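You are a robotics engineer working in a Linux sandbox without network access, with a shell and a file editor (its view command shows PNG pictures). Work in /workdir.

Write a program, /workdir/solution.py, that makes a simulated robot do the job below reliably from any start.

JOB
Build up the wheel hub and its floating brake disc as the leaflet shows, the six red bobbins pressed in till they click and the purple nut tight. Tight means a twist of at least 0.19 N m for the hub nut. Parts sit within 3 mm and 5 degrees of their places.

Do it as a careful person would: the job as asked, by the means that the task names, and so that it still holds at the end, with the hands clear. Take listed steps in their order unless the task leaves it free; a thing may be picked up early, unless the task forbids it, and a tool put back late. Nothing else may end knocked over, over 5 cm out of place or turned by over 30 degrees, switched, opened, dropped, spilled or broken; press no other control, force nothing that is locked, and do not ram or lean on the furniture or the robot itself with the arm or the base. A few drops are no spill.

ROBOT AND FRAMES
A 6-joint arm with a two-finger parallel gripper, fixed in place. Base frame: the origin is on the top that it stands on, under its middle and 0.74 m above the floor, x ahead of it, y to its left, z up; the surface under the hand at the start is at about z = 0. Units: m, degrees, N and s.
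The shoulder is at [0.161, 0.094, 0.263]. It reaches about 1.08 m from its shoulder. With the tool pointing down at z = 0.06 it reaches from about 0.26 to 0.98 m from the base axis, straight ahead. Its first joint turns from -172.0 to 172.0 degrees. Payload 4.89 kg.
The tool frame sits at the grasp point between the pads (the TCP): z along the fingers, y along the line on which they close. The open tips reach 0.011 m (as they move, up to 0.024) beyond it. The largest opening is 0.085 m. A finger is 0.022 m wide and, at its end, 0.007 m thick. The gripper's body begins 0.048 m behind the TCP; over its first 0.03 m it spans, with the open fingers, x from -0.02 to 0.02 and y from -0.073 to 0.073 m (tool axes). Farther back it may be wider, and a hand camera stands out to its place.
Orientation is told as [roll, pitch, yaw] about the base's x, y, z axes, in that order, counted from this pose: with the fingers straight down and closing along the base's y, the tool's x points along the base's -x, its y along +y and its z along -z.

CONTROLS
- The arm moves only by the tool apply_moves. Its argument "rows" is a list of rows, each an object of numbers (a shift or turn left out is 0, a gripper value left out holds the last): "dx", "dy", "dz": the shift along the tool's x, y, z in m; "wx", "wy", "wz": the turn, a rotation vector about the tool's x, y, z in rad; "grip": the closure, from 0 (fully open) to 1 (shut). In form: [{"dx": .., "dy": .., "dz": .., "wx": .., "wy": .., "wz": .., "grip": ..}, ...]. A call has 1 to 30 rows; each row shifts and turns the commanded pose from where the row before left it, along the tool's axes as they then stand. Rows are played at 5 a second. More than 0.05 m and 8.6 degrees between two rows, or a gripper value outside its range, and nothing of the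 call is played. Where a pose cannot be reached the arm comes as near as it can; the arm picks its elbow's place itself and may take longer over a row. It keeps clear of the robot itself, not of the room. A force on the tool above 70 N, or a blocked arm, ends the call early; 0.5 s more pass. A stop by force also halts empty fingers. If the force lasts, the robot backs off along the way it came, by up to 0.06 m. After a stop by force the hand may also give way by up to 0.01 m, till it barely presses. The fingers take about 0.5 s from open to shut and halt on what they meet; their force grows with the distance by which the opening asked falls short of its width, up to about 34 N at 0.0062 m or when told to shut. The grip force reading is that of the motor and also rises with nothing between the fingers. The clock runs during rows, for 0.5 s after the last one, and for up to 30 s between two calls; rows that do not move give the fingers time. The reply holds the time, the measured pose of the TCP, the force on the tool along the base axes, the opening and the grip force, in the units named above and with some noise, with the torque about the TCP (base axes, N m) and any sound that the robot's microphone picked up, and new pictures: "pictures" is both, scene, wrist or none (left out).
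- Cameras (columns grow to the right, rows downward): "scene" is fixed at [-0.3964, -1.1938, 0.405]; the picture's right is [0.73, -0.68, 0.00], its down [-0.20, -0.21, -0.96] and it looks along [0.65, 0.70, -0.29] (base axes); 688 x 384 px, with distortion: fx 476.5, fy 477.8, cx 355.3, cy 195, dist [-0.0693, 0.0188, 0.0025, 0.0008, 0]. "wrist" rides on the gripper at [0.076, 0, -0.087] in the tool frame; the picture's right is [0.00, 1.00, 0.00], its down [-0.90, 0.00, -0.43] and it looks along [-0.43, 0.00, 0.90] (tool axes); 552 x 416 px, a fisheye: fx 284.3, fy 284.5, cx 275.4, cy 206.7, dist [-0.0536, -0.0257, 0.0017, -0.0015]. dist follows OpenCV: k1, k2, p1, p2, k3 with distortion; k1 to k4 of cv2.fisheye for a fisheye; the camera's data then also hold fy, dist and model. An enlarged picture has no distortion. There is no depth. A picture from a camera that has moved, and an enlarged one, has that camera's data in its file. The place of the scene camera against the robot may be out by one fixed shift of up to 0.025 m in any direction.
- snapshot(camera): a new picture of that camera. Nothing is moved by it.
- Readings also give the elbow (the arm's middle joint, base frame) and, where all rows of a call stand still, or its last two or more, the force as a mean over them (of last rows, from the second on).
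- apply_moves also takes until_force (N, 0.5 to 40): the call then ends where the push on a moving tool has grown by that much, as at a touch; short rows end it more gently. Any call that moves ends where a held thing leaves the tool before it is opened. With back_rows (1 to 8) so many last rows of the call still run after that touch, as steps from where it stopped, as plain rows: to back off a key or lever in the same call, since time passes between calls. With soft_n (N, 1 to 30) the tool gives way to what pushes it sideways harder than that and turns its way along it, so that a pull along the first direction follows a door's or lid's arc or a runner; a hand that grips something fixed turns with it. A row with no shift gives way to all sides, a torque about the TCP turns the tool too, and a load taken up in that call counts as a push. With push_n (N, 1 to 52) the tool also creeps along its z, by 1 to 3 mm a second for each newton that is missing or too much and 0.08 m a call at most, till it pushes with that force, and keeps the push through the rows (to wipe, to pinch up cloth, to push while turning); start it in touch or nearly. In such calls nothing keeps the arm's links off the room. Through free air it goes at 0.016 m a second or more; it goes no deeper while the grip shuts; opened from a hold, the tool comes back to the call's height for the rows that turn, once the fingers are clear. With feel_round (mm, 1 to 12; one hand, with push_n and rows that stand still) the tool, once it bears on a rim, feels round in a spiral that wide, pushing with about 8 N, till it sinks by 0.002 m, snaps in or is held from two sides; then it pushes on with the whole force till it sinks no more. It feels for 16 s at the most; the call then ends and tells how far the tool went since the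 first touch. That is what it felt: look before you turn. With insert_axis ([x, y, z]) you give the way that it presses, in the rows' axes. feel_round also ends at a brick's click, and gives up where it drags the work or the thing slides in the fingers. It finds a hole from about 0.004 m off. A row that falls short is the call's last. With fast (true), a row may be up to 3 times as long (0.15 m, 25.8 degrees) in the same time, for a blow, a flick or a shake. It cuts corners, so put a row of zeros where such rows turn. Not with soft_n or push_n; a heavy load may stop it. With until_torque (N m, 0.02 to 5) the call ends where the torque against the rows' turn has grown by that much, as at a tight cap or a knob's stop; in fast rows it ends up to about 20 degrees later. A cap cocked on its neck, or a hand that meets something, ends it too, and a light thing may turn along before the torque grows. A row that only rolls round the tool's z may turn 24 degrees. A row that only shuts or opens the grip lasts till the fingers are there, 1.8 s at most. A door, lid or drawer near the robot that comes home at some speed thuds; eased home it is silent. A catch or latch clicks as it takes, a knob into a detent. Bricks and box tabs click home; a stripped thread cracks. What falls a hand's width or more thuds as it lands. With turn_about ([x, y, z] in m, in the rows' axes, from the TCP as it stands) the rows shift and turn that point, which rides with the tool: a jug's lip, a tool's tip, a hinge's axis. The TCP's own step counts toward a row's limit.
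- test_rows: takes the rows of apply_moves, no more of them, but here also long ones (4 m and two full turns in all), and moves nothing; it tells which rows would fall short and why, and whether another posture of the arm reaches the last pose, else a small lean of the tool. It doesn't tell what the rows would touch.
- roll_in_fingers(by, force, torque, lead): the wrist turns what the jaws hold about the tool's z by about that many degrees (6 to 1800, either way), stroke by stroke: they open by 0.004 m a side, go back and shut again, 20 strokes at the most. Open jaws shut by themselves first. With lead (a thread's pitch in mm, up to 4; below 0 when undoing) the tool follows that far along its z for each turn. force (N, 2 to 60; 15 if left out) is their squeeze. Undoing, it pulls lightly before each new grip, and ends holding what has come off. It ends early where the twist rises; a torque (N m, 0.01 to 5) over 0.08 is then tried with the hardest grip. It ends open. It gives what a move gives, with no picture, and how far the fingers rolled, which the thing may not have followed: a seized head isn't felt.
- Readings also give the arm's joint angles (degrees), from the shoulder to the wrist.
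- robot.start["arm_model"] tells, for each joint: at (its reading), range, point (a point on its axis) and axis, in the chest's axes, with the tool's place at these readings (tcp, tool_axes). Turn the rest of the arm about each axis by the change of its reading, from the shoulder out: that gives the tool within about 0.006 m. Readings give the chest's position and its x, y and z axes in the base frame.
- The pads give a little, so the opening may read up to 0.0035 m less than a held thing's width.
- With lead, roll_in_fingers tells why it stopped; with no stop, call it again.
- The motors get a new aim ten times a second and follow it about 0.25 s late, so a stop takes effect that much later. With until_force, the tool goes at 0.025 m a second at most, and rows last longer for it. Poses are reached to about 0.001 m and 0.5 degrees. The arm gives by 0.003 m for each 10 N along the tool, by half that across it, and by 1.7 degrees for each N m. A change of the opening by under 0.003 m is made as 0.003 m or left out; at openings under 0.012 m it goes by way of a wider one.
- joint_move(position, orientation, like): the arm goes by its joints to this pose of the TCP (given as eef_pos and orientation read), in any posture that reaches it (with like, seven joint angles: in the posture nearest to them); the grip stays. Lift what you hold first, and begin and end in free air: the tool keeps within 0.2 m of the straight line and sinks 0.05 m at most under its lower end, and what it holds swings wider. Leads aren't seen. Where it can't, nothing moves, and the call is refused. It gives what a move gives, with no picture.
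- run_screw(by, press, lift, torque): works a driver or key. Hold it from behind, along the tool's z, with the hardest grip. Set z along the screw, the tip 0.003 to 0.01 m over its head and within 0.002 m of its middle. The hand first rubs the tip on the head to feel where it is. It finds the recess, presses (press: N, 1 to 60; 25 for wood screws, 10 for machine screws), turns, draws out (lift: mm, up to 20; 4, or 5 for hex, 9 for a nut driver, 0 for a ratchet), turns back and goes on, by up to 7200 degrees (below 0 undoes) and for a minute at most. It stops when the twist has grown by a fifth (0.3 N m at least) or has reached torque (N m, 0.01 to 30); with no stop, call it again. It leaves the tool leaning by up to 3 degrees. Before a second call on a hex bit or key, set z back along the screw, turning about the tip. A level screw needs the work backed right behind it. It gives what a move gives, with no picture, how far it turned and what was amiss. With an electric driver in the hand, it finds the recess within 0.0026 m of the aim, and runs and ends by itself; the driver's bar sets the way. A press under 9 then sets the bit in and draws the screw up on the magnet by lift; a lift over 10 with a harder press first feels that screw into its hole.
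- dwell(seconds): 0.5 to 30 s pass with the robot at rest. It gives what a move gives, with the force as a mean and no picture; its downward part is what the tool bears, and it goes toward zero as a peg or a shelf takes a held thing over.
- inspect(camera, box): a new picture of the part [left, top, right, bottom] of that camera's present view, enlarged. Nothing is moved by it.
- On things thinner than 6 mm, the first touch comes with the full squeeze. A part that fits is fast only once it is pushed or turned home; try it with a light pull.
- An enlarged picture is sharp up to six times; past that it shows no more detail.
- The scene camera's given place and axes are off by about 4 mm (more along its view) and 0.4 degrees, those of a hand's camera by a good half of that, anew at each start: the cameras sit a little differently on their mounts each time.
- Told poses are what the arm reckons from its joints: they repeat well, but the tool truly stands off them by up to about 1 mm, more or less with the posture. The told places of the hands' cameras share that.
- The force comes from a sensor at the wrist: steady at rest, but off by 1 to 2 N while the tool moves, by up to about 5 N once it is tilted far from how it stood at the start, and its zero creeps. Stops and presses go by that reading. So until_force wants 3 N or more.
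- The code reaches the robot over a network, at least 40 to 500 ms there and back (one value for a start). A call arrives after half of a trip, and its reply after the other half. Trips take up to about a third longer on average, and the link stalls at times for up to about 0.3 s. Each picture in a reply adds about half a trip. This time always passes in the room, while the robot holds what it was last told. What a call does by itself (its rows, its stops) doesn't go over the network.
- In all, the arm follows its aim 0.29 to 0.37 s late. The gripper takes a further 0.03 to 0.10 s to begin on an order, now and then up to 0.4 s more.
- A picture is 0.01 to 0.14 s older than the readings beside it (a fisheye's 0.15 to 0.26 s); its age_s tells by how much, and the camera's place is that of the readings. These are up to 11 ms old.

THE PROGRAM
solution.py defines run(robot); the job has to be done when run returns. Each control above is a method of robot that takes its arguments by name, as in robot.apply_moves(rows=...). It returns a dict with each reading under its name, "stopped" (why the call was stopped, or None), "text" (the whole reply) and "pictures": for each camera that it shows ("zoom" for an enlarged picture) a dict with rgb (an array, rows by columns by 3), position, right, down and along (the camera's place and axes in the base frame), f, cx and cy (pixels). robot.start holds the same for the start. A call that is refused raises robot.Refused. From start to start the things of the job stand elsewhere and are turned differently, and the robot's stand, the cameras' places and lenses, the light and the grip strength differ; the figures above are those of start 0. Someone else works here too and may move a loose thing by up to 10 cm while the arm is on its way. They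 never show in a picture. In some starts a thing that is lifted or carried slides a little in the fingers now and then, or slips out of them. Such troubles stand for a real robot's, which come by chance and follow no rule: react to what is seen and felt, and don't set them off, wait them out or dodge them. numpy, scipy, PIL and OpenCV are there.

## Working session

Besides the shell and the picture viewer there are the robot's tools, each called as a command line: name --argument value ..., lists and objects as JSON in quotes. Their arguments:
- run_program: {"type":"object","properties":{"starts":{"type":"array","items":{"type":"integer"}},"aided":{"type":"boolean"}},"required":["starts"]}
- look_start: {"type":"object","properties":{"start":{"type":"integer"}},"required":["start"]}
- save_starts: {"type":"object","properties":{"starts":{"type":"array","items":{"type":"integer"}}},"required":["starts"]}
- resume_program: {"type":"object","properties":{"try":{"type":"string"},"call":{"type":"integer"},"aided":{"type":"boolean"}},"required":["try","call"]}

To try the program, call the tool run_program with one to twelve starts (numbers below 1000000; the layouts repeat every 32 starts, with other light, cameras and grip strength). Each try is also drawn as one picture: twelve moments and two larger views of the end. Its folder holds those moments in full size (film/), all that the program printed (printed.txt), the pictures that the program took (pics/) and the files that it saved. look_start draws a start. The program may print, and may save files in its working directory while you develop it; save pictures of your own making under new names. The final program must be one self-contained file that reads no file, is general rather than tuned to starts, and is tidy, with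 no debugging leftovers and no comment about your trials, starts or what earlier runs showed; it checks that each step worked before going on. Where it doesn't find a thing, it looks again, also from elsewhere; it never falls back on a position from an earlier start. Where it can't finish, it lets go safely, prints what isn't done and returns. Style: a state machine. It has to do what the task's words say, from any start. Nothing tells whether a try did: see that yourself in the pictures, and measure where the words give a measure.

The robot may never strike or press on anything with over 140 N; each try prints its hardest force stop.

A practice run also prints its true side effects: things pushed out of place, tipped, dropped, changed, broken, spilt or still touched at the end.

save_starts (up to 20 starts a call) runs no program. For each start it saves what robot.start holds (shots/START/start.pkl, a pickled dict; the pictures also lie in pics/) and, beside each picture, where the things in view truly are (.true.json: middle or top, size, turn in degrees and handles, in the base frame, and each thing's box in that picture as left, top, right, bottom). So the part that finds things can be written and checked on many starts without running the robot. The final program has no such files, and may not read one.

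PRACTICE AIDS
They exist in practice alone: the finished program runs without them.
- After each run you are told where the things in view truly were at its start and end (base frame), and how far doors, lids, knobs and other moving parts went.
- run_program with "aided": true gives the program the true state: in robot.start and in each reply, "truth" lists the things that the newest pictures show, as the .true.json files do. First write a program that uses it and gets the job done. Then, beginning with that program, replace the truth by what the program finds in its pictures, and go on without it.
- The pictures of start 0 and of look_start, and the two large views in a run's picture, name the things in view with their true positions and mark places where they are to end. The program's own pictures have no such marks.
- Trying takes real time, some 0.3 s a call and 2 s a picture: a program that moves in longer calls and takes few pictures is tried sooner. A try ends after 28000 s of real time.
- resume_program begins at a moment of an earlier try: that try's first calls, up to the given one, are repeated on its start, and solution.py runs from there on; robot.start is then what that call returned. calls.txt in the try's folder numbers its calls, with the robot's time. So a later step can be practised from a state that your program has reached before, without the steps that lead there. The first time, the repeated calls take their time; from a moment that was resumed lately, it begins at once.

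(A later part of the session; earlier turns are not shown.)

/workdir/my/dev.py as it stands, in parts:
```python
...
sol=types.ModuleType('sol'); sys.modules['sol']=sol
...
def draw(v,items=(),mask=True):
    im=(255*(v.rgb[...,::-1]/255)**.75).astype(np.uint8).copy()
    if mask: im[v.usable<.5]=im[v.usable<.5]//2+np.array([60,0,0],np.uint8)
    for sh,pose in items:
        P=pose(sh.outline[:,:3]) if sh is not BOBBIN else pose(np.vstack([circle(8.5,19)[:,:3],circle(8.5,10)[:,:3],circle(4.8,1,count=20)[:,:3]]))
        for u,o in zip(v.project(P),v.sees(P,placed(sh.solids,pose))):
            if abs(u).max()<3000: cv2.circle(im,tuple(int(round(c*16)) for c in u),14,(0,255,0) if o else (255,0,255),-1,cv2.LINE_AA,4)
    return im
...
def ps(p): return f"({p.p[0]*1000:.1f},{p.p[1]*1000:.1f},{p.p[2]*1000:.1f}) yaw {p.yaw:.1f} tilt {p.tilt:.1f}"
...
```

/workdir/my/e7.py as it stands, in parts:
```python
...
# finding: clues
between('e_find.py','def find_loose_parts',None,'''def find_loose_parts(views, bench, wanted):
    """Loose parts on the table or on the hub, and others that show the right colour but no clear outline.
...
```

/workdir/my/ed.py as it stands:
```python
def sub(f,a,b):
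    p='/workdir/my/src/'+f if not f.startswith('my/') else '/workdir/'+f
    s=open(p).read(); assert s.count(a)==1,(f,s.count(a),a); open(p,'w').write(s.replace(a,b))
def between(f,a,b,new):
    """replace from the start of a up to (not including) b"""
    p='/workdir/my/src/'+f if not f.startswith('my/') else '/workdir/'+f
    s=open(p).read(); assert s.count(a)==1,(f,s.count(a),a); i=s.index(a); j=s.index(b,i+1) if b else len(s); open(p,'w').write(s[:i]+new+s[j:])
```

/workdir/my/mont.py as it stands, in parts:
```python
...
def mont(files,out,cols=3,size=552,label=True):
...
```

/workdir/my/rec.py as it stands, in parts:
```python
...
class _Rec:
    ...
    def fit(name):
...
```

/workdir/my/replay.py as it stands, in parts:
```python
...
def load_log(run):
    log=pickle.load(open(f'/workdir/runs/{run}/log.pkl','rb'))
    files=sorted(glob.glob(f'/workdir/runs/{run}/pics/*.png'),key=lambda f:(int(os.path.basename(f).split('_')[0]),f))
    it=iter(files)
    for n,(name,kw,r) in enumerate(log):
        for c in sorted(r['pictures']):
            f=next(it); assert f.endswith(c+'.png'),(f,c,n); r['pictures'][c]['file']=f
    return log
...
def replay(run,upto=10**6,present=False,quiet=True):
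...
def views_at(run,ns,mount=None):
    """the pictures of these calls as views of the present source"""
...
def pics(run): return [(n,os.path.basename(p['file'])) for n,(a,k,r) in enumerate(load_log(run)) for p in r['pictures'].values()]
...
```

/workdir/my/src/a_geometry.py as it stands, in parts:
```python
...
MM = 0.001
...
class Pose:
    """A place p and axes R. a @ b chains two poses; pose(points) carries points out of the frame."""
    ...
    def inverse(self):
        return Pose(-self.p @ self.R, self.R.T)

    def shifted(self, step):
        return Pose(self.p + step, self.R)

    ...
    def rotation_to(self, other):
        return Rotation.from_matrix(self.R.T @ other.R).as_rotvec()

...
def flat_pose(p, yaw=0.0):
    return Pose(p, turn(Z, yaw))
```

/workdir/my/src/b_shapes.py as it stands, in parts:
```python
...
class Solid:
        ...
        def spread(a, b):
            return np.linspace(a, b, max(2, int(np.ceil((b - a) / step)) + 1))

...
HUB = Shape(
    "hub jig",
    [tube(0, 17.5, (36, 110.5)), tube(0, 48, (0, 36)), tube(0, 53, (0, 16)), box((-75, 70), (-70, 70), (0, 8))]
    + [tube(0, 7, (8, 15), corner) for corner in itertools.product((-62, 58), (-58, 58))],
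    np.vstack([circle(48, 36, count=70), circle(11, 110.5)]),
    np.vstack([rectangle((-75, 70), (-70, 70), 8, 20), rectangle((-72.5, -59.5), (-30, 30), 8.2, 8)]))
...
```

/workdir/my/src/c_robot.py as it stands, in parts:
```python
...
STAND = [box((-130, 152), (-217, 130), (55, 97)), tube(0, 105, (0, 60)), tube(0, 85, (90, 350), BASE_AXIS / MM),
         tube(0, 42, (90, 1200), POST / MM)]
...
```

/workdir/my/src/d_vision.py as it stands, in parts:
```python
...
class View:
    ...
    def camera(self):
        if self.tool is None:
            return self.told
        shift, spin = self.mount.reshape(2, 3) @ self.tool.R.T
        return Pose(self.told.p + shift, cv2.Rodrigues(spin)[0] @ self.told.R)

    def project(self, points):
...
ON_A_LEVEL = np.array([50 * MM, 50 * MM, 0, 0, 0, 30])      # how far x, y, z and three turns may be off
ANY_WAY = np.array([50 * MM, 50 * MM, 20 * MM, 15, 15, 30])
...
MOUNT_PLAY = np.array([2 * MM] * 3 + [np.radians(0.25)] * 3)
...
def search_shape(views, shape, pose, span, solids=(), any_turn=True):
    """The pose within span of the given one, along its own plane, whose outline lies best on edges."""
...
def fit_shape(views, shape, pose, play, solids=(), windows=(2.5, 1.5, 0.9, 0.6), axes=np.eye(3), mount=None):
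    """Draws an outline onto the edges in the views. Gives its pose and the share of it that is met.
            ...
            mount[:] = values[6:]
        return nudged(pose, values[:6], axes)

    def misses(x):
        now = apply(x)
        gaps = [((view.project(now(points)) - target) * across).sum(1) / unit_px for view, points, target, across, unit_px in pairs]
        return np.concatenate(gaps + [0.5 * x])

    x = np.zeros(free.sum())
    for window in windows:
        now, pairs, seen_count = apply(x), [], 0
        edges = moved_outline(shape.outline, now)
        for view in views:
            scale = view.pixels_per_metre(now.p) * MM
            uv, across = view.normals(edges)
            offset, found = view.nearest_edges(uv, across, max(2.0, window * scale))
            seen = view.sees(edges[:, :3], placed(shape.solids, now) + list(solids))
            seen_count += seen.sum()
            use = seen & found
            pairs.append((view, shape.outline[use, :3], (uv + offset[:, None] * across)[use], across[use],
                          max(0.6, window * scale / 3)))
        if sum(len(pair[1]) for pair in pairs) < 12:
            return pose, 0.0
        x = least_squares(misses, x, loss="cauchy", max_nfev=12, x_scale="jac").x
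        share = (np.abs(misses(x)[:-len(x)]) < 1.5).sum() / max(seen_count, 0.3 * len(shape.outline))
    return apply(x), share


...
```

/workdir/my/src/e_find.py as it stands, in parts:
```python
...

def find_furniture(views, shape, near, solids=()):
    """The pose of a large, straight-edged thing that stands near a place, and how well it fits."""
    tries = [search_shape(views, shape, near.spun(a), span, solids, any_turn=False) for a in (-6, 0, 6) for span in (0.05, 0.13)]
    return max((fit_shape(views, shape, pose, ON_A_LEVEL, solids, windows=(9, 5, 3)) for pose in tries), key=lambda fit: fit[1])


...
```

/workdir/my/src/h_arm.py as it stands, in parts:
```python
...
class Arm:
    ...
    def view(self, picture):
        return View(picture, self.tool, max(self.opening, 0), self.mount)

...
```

View /workdir/my/a.png

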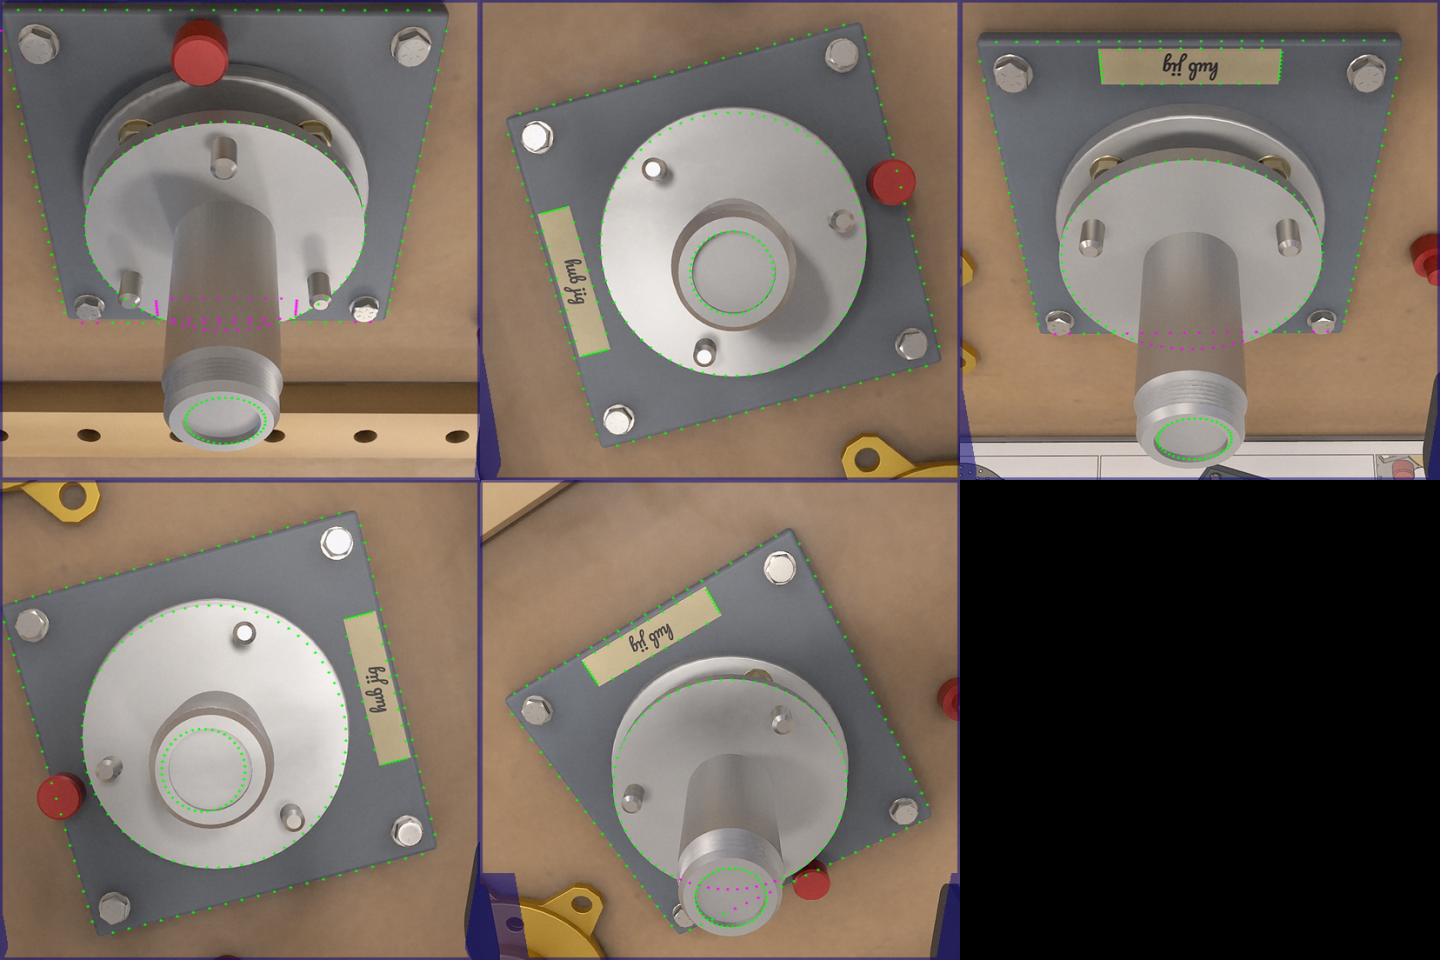

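```bash
cd /workdir && cat > my/e9.py <<'EOF'
from ed import *
sub('e_find.py','''def find_furniture(views''','''def gauge_hub(views, hub, mount):
    """The hub jig's exact pose from close views, and how well it fits. Adjusts the views' common mount as well."""
    def misses(x):
        mount[:3] = x[:3] * MOUNT_PLAY[:3]
        middle = hub(0.02 * Z) + x[3:] * 10 * MM
        return np.r_[np.concatenate([view.project(middle) - pixel for view, pixel in zip(views, pixels)]), x]

    mount[:] = 0
    pixels = [view.project(search_shape([view], HUB, hub, 14 * MM, STAND, any_turn=False)(0.02 * Z)) for view in views]
    x = least_squares(misses, np.zeros(6), loss="cauchy", f_scale=3).x
    mount[:3] = x[:3] * MOUNT_PLAY[:3]
    return fit_shape(views, HUB, hub.shifted(x[3:] * 10 * MM), ANY_WAY * [1, 1, 1, 0, 0, 1], STAND, (2.5, 1.5, 0.9, 0.6), mount=mount)


def find_furniture(views''')
sub('d_vision.py','''    x = np.zeros(free.sum())
''','''    x = np.r_[np.zeros(6), np.zeros(6) if mount is None else mount][free] / spread[free]
''')
EOF
python3 my/e9.py; cat > my/t.py <<'EOF'
from replay import *
import time
for run in '021_start3 021_start4 021_start6 021_start8 018_start1 018_start2 018_start5 018_start11'.split():
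    L=load_log(run); Z_=[n for n,f in pics(run) if 'zoom' in f][:5]; W=[n for n,f in pics(run) if 'wrist' in f and n<Z_[0]][-6:]
    m=replay(run,W[-1])
    ov=views_at(run,W,np.zeros(6)); mount=np.zeros(6); cv=views_at(run,Z_,mount)
    hub=Pose(m.A.bench.hub.p,m.A.bench.hub.R)
    h,s0=fit_shape(ov,HUB,hub,ON_A_LEVEL,windows=(6,4,2))
    h2,s=fit_shape(cv,HUB,h,ANY_WAY*[1,1,1,0,0,1],STAND,windows=(5,3,1.5,.9,.6),mount=mount); print(run,'old',ps(h2),round(s,2),mount[:3]*1000,np.degrees(mount[3:]).round(2))
    t=time.time(); h2,s=gauge_hub(cv,h,mount); print(run,'new',ps(h2),round(s,2),mount[:3]*1000,np.degrees(mount[3:]).round(2),round(time.time()-t,1))
EOF
python3 my/t.py 2>/dev/null
```

```text
021_start3 old (490.0,-92.5,-1.0) yaw 42.9 tilt 0.0 0.56 [ 1.8997  6.3867 -4.381 ] [-0.15 -0.28  1.92]
021_start3 new (490.6,-91.8,-3.0) yaw 44.0 tilt 0.0 0.48 [ 0.9331  5.4912 -2.5186] [ 0.01 -0.17  0.85] 0.6
021_start4 old (280.8,-460.1,-0.1) yaw -0.1 tilt 0.0 0.68 [-2.9917  0.0226  2.168 ] [ 0.11 -0.12  0.16]
021_start4 new (280.8,-460.1,-0.1) yaw -0.2 tilt 0.0 0.68 [-3.005   0.0166  2.1779] [ 0.11 -0.12  0.17] 0.5
021_start6 old (329.8,-359.1,-0.1) yaw -0.4 tilt 0.0 0.64 [-0.5953  2.1496 -2.2694] [ 0.15 -0.28  0.55]
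021_start6 new (329.8,-359.1,-0.1) yaw -0.4 tilt 0.0 0.64 [-0.6149  2.1528 -2.2804] [ 0.15 -0.27  0.55] 0.6
021_start8 old (329.8,-308.7,-0.4) yaw -0.2 tilt 0.0 0.63 [-2.3009 -2.3184  4.3797] [ 0.02 -0.01  0.36]
021_start8 new (329.8,-308.7,-0.4) yaw -0.2 tilt 0.0 0.63 [-2.2851 -2.3178  4.3804] [ 0.02 -0.02  0.36] 0.6
018_start1 old (523.8,-56.7,0.0) yaw 45.0 tilt 0.0 0.61 [-0.3177 -0.2861  1.6831] [-0.12 -0.03 -0.13]
018_start1 new (523.8,-56.7,0.0) yaw 45.0 tilt 0.0 0.6 [-0.2853 -0.2786  1.6488] [-0.11 -0.04 -0.15] 0.5
018_start2 old (329.9,-460.8,0.2) yaw 0.1 tilt 0.0 0.68 [-0.7622  0.4713 -2.2059] [ 0.03 -0.19 -0.11]
018_start2 new (329.9,-460.8,0.2) yaw 0.1 tilt 0.0 0.68 [-0.8057  0.4939 -2.2154] [ 0.02 -0.18 -0.09] 0.5
018_start5 old (524.2,-56.8,-0.1) yaw 45.0 tilt 0.0 0.6 [ 3.5931 -1.7544 -2.8017] [-0.02 -0.04 -0.17]
018_start5 new (524.2,-56.8,-0.1) yaw 45.0 tilt 0.0 0.61 [ 3.616  -1.7748 -2.7988] [-0.02 -0.05 -0.18] 0.5
018_start11 old (121.6,461.1,-0.1) yaw -180.3 tilt 0.0 0.59 [-3.0981  1.2965 -0.461 ] [-0.12 -0.08  0.28]
018_start11 new (121.6,461.1,-0.1) yaw -180.3 tilt 0.0 0.6 [-3.0935  1.2764 -0.447 ] [-0.12 -0.08  0.27] 0.5
```

```bash
cd /workdir && cat > my/t.py <<'EOF'
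from replay import *
run='021_start3'
L=load_log(run); Z_=[n for n,f in pics(run) if 'zoom' in f][:5]
mount=np.zeros(6); cv=views_at(run,Z_,mount)
h=flat_pose([.488,-.092,0],45)
for n,v in zip(Z_,cv):
    p=search_shape([v],HUB,h,14*MM,STAND,any_turn=False)
    p,s=fit_shape([v],HUB,p,ANY_WAY*[1,1,1,0,0,1],STAND,(2.5,1.5,.9,.6))
    r=L[n-1][2]; pic=L[n][2]['pictures']['zoom']
    cam=v.tool.inverse()@v.told
    print(n,ps(p),round(s,2),((p.p-h.p)@v.tool.R*1000).round(1),r['joint angles'],r['orientation'],pic.get('age_s'),(cam.p*1000).round(1),L[n-1][0],len(L[n-1][1].get('rows',[])))
print([ (t['name'],t['centre'],t['yaw']) for t in L[41][2]['truth']][:9])
EOF
python3 my/t.py 2>/dev/null
```

```text
32 (488.2,-91.7,-1.7) yaw 44.8 tilt 0.0 0.36 [ 0.9 -0.1  1.5] [-12.8, 17.0, 0.0, 113.5, 120.5, 105.5, 123.3] [0.0, -18.3, -134.8] 0.187 [ 75.5   0.7 -86.8] apply_moves 18
35 (486.9,-93.1,-5.6) yaw 44.7 tilt 0.0 0.62 [-2.2 -1.5  5.2] [-36.1, 10.5, 0.0, 115.7, 108.4, 82.1, 22.7] [0.2, 19.4, -60.0] 0.155 [ 75.3   0.  -87.1] apply_moves 24
38 (493.5,-94.0,-3.7) yaw 44.9 tilt 0.0 0.68 [-1.2 -5.3  4.3] [-54.1, -2.2, 0.0, 138.7, 133.5, 71.8, -99.6] [0.1, -18.5, 45.0] 0.174 [ 75.9  -0.6 -87.3] apply_moves 28
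41 (492.5,-91.9,-5.3) yaw 44.9 tilt 0.0 0.63 [ 0.3 -3.9  5.7] [-22.6, 0.2, 0.0, 138.9, 154.9, 101.8, -144.4] [0.1, 19.6, 120.1] 0.186 [ 76.6  -0.  -86.9] apply_moves 24
44 (491.3,-95.3,-5.1) yaw 44.9 tilt 0.0 0.68 [-2.2 -4.   5.2] [-34.6, -1.7, 0.0, 133.3, 131.9, 89.7, -49.9] [0.0, -0.4, 15.2] 0.169 [ 75.3  -0.7 -87. ] apply_moves 27
[('disc carrier', [0.64, -0.17, 0.01], -25.0), ('floating brake disc', [0.302, 0.087, 0.024], -44.0), ('toothed ring', [0.666, -0.415, 0.005], 175.0), ('wheel bearing', [0.393, -0.376, 0.005], 12.0), ('bearing spacer', [0.743, -0.27, 0.008], 55.0), ('wheel bearing', [0.782, -0.448, 0.005], 69.0), ('disc bobbin', [0.261, -0.21, 0.01], -92.0), ('disc bobbin', [0.432, -0.004, 0.01], -42.0), ('disc bobbin', [0.527, -0.042, 0.018], -13.0)]
```

```bash
cd /workdir && cat > my/t.py <<'EOF'
from replay import *
run='021_start3'
L=load_log(run); Z_=[n for n,f in pics(run) if 'zoom' in f][:5]
mount=np.zeros(6); cv=views_at(run,Z_,mount)
h=flat_pose([.488,-.092,0],45)
v=cv[0]; ims=[]
for m in ((0,0,0),(1,4,-5)):
    mount[:3]=np.array(m)*MM
    p=search_shape([v],HUB,h,14*MM,STAND,any_turn=False)
    p,s=fit_shape([v],HUB,p,ANY_WAY*[1,1,1,0,0,1],STAND,(2.5,1.5,.9,.6)); print(ps(p),s)
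    ims.append(draw(v,[(HUB,p)]))
mont(ims,'my/a.png',2,640)
print(L[32][2]['pictures']['zoom'].items().__repr__()[:500]); print(L[31][2]['text'][:330])
EOF
python3 my/t.py 2>/dev/null
```

```text
(488.2,-91.7,-1.7) yaw 44.8 tilt 0.0 0.3588235294117647
(489.9,-93.1,-1.0) yaw 45.2 tilt 0.0 0.5257142857142857
dict_items([('position', array([0.6145, 0.0305, 0.2272])), ('right', array([ 0.7089, -0.7053, -0.0002])), ('down', array([-0.5097, -0.5125,  0.691 ])), ('along', array([-0.4876, -0.4897, -0.7229])), ('f', 881.6), ('cx', 275.4), ('cy', 299.9), ('age_s', 0.187), ('file', '/workdir/runs/021_start3/pics/038_zoom.png')])
time: 46.7
eef_pos: [0.5443, -0.0392, 0.1685]
orientation: [0.0, -18.3, -134.8]
contact_force: [-0.5, 0.4, 0.5]
mean force: [-0.5, 0.4, 0.57]
moment: [-0.05, -0.1, 0.04]
opening: 0.0853
grasp_force: 0.0
joint angles: [-12.8, 17.0, 0.0, 113.5, 120.5, 105.5, 123.3]
elbow: [0.1819, -0.0212, 0.67]
joints allow a turn about the tool'
```

View /workdir/my/a.png

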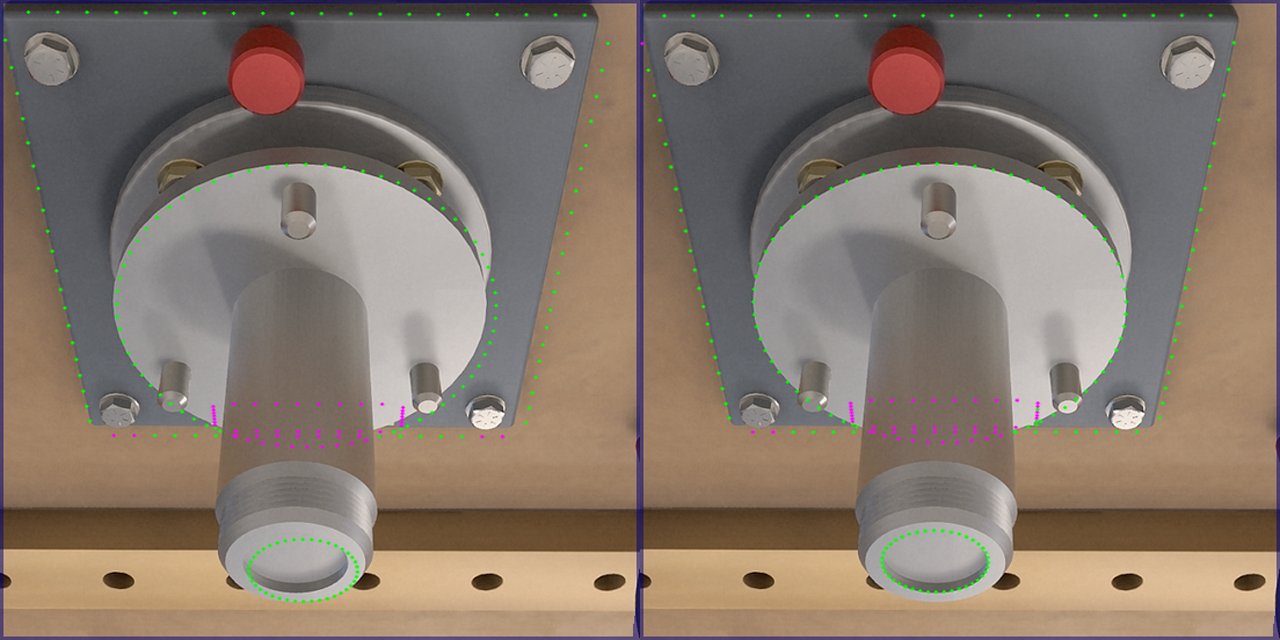

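```bash
cd /workdir && cat > my/e10.py <<'EOF'
from ed import *
between('e_find.py','def gauge_hub(views','def find_furniture(views','''def gauge_hub(views, hub, mount):
    """The hub jig's exact pose from close views, and how well it fits. Adjusts the views' common mount as well."""
    fits = []
    for shift in [(0, 0, 0), *itertools.product((-3.5 * MM, 3.5 * MM), repeat=3)]:
        mount[:] = *shift, 0, 0, 0
        pose, share = fit_shape(views, HUB, hub, ANY_WAY * [1, 1, 1, 0, 0, 1], STAND, (5, 3, 1.5, 0.9, 0.6, 0.6), mount=mount)
        fits.append((pose, share, mount.copy()))
    pose, share, mount[:] = max(fits, key=lambda fit: fit[1])
    return pose, share


''')
sub('d_vision.py','''        return np.concatenate(gaps + [0.5 * x])
''','''        return np.concatenate(gaps)

    def costs(x):
        return np.r_[np.arcsinh(2 * misses(x)) / 2, 0.5 * x]
''')
EOF
cp my/src/d_vision.py my/d_vision.bak; python3 - <<'EOF'
import sys; sys.path.insert(0,'/workdir/my')
s=open('/workdir/my/e10.py').read().split("sub('d_vision.py'")[0]
exec(s)
from ed import *
sub('d_vision.py','''        return np.concatenate(gaps + [0.5 * x])
''','''        return np.concatenate(gaps)

    def costs(x):
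        gaps = misses(x)
        return np.r_[np.sign(gaps) * np.sqrt(np.log1p(gaps ** 2)), 0.5 * x]
''')
sub('d_vision.py','''        x = least_squares(misses, x, loss="cauchy", max_nfev=12, x_scale="jac").x
        share = (np.abs(misses(x)[:-len(x)]) < 1.5).sum()''','''        x = least_squares(costs, x, max_nfev=12, x_scale="jac").x
        share = (np.abs(misses(x)) < 1.5).sum()''')
EOF
cat > my/t.py <<'EOF'
from replay import *
import time
D=[]
for run in '021_start3 021_start4 021_start6 021_start8 018_start1 018_start2 018_start5 018_start11'.split():
    L=load_log(run); Z_=[n for n,f in pics(run) if 'zoom' in f][:5]; W=[n for n,f in pics(run) if 'wrist' in f and n<Z_[0]][-6:]
    m=replay(run,W[-1])
    ov=views_at(run,W,np.zeros(6)); mount=np.zeros(6); cv=views_at(run,Z_,mount)
    hub=Pose(m.A.bench.hub.p,m.A.bench.hub.R)
    h,s0=fit_shape(ov,HUB,hub,ON_A_LEVEL,windows=(6,4,2))
    for rot in (0.25,0.03):
        sol.MOUNT_PLAY[3:]=np.radians(rot)
        t=time.time(); h2,s=gauge_hub(cv,h,mount); print(run,rot,ps(h2),round(s,2),(mount[:3]*1000).round(1),np.degrees(mount[3:]).round(2),round(time.time()-t,1))
EOF
python3 my/t.py 2>/dev/null
```

```text
021_start3 0.25 (489.9,-92.5,-1.1) yaw 43.0 tilt 0.0 0.57 [ 2.4  6.7 -4.1] [-0.06 -0.38  1.88] 3.4
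021_start3 0.03 (489.8,-92.5,-0.7) yaw 44.8 tilt 0.0 0.56 [ 1.6  3.9 -4.7] [ 0.19 -0.16  0.04] 3.3
021_start4 0.25 (280.8,-460.1,-0.1) yaw -0.1 tilt 0.0 0.68 [-3.  -0.   2.2] [ 0.1  -0.12  0.15] 3.3
021_start4 0.03 (280.8,-460.1,-0.1) yaw -0.0 tilt 0.0 0.69 [-3.2 -0.3  2.1] [ 0.09 -0.07  0.04] 3.2
021_start6 0.25 (329.8,-359.1,-0.1) yaw -0.4 tilt 0.0 0.64 [-0.6  2.2 -2.3] [ 0.14 -0.28  0.57] 3.3
021_start6 0.03 (329.9,-359.1,-0.2) yaw -0.1 tilt 0.0 0.62 [-0.8  1.5 -2.3] [ 0.17 -0.24  0.2 ] 3.7
021_start8 0.25 (329.8,-308.7,-0.4) yaw -0.2 tilt 0.0 0.63 [-2.3 -2.3  4.4] [ 0.03 -0.01  0.36] 3.2
021_start8 0.03 (329.8,-308.7,-0.5) yaw -0.0 tilt 0.0 0.63 [-2.4 -2.6  4.4] [ 0.04 -0.    0.16] 3.3
018_start1 0.25 (523.8,-56.7,0.0) yaw 45.0 tilt 0.0 0.62 [-0.4 -0.3  1.7] [-0.12 -0.02 -0.13] 3.5
018_start1 0.03 (523.8,-56.7,-0.0) yaw 44.9 tilt 0.0 0.61 [-0.3 -0.1  1.7] [-0.12 -0.03 -0.05] 3.6
018_start2 0.25 (329.9,-460.8,0.2) yaw 0.1 tilt 0.0 0.68 [-0.7  0.5 -2.2] [ 0.02 -0.2  -0.11] 3.5
018_start2 0.03 (329.9,-460.8,0.2) yaw 0.0 tilt 0.0 0.67 [-1.   0.5 -2.3] [-0.   -0.14 -0.03] 3.3
018_start5 0.25 (524.2,-56.8,-0.0) yaw 45.0 tilt 0.0 0.61 [ 3.6 -1.8 -2.8] [-0.02 -0.04 -0.17] 3.4
018_start5 0.03 (524.2,-56.8,-0.1) yaw 44.9 tilt 0.0 0.6 [ 3.6 -1.5 -2.8] [-0.03 -0.04 -0.04] 3.3
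018_start11 0.25 (121.6,461.1,-0.1) yaw -180.3 tilt 0.0 0.59 [-3.1  1.2 -0.4] [-0.12 -0.08  0.26] 3.3
018_start11 0.03 (121.6,461.1,-0.1) yaw -180.1 tilt 0.0 0.6 [-3.1  1.1 -0.5] [-0.08 -0.08  0.11] 3.2
```

```bash
cd /workdir && cat > my/t.py <<'EOF'
from replay import *
import time
sol.MOUNT_PLAY[3:]=np.radians(0.03)
for run in '021_start3 021_start6 018_start1'.split():
    L=load_log(run); Z_=[n for n,f in pics(run) if 'zoom' in f][:5]; W=[n for n,f in pics(run) if 'wrist' in f and n<Z_[0]][-6:]
    m=replay(run,W[-1])
    ov=views_at(run,W,np.zeros(6)); mount=np.zeros(6); cv=views_at(run,Z_,mount)
    hub=Pose(m.A.bench.hub.p,m.A.bench.hub.R)
    h,s0=fit_shape(ov,HUB,hub,ON_A_LEVEL,windows=(6,4,2))
    h2,s=gauge_hub(cv,h,mount); print(run,ps(h2),s)
    for n,v in zip(Z_,cv):
        p,s=fit_shape([v],HUB,h2,ANY_WAY,STAND,(2.5,1.5,.9,.6))
        C=v.camera.R
        print('  ',round(s,2),'cam',((p(0.03*Z)-h2(.03*Z))@C*1000).round(1),'rot',np.degrees(h2.R@h2.rotation_to(p)@C).round(2),'base',((p(0.03*Z)-h2(.03*Z))*1000).round(1),L[n-1][2]['joint angles'])
EOF
python3 my/t.py 2>/dev/null
```

```text
021_start3 (489.8,-92.5,-0.7) yaw 44.8 tilt 0.0 0.5567514677103719
   0.62 cam [-0.4 -0.4  0.5] rot [ 0.88 -0.29  0.13] base [-0.3  0.2 -0.7] [-12.8, 17.0, 0.0, 113.5, 120.5, 105.5, 123.3]
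   0.72 cam [0.1 0.  0. ] rot [-0.01  0.07  0.12] base [ 0.1  0.  -0. ] [-36.1, 10.5, 0.0, 115.7, 108.4, 82.1, 22.7]
   0.65 cam [-0.9  0.4 -1.5] rot [-0.14 -0.48 -0.16] base [ 0.1 -1.1  1.4] [-54.1, -2.2, 0.0, 138.7, 133.5, 71.8, -99.6]
   0.8 cam [ 0.5  0.  -0.2] rot [ 0.05 -0.5  -0.11] base [-0.4 -0.2  0.2] [-22.6, 0.2, 0.0, 138.9, 154.9, 101.8, -144.4]
   0.72 cam [-0.1 -0.1 -0.2] rot [ 0.02 -0.08 -0.12] base [-0.1 -0.1  0.2] [-34.6, -1.7, 0.0, 133.3, 131.9, 89.7, -49.9]
021_start6 (329.9,-359.1,-0.2) yaw -0.1 tilt 0.0 0.6190944881889764
   0.71 cam [ 0.3 -0.2  0.1] rot [0.38 0.01 0.06] base [ 0.2 -0.3 -0.2] [-51.9, 15.6, 0.0, 116.2, 124.4, 106.7, 114.2]
   0.64 cam [-0.4 -0.   0.5] rot [ 0.03 -0.13 -0.06] base [-0.4 -0.1 -0.5] [-74.4, 12.7, 0.0, 112.7, 106.5, 84.7, 14.8]
   0.66 cam [ 0.1 -0.1 -0.2] rot [ 0.26 -0.02  0.05] base [-0.2  0.1  0.1] [-94.2, -2.7, 0.0, 139.7, 135.6, 71.5, -94.4]
   0.72 cam [ 0.1 -0.   0.2] rot [ 0.    0.1  -0.04] base [-0.   0.  -0.2] [-62.0, 1.8, 0.0, 136.9, 153.3, 103.3, -138.6]
   0.76 cam [-0.1 -0.2  0.3] rot [ 0.25  0.02 -0.05] base [ 0.   0.1 -0.3] [-67.5, 8.5, 0.0, 121.8, 130.0, 90.3, 142.6]
018_start1 (523.8,-56.7,-0.0) yaw 44.9 tilt 0.0 0.6110019646365422
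   0.73 cam [-0.3 -0.   0.3] rot [ 0.07 -0.12 -0.11] base [-0.3 -0.1 -0.2] [-4.5, 15.0, 0.0, 118.5, 129.9, 108.2, 100.9]
   0.66 cam [ 0.1 -0.   0.6] rot [ 0.09  0.06 -0.03] base [ 0.1  0.1 -0.6] [-24.7, 16.4, 0.0, 107.5, 104.5, 88.5, 5.1]
   0.57 cam [ 0.1 -0.1 -0.4] rot [0.32 0.1  0.05] base [-0.3 -0.2  0.3] [-45.7, 0.1, 0.0, 137.5, 137.4, 71.7, -90.8]
   0.67 cam [ 0.2 -0.1  0.7] rot [0.04 0.04 0.03] base [-0.2 -0.1 -0.7] [-15.4, 4.6, 0.0, 133.7, 152.5, 103.4, -137.1]
   0.71 cam [ 0.1 -0.2  0.4] rot [ 0.24  0.03 -0.02] base [ 0.1 -0.1 -0.4] [-20.8, 11.2, 0.0, 118.6, 129.6, 90.4, 144.0]
```

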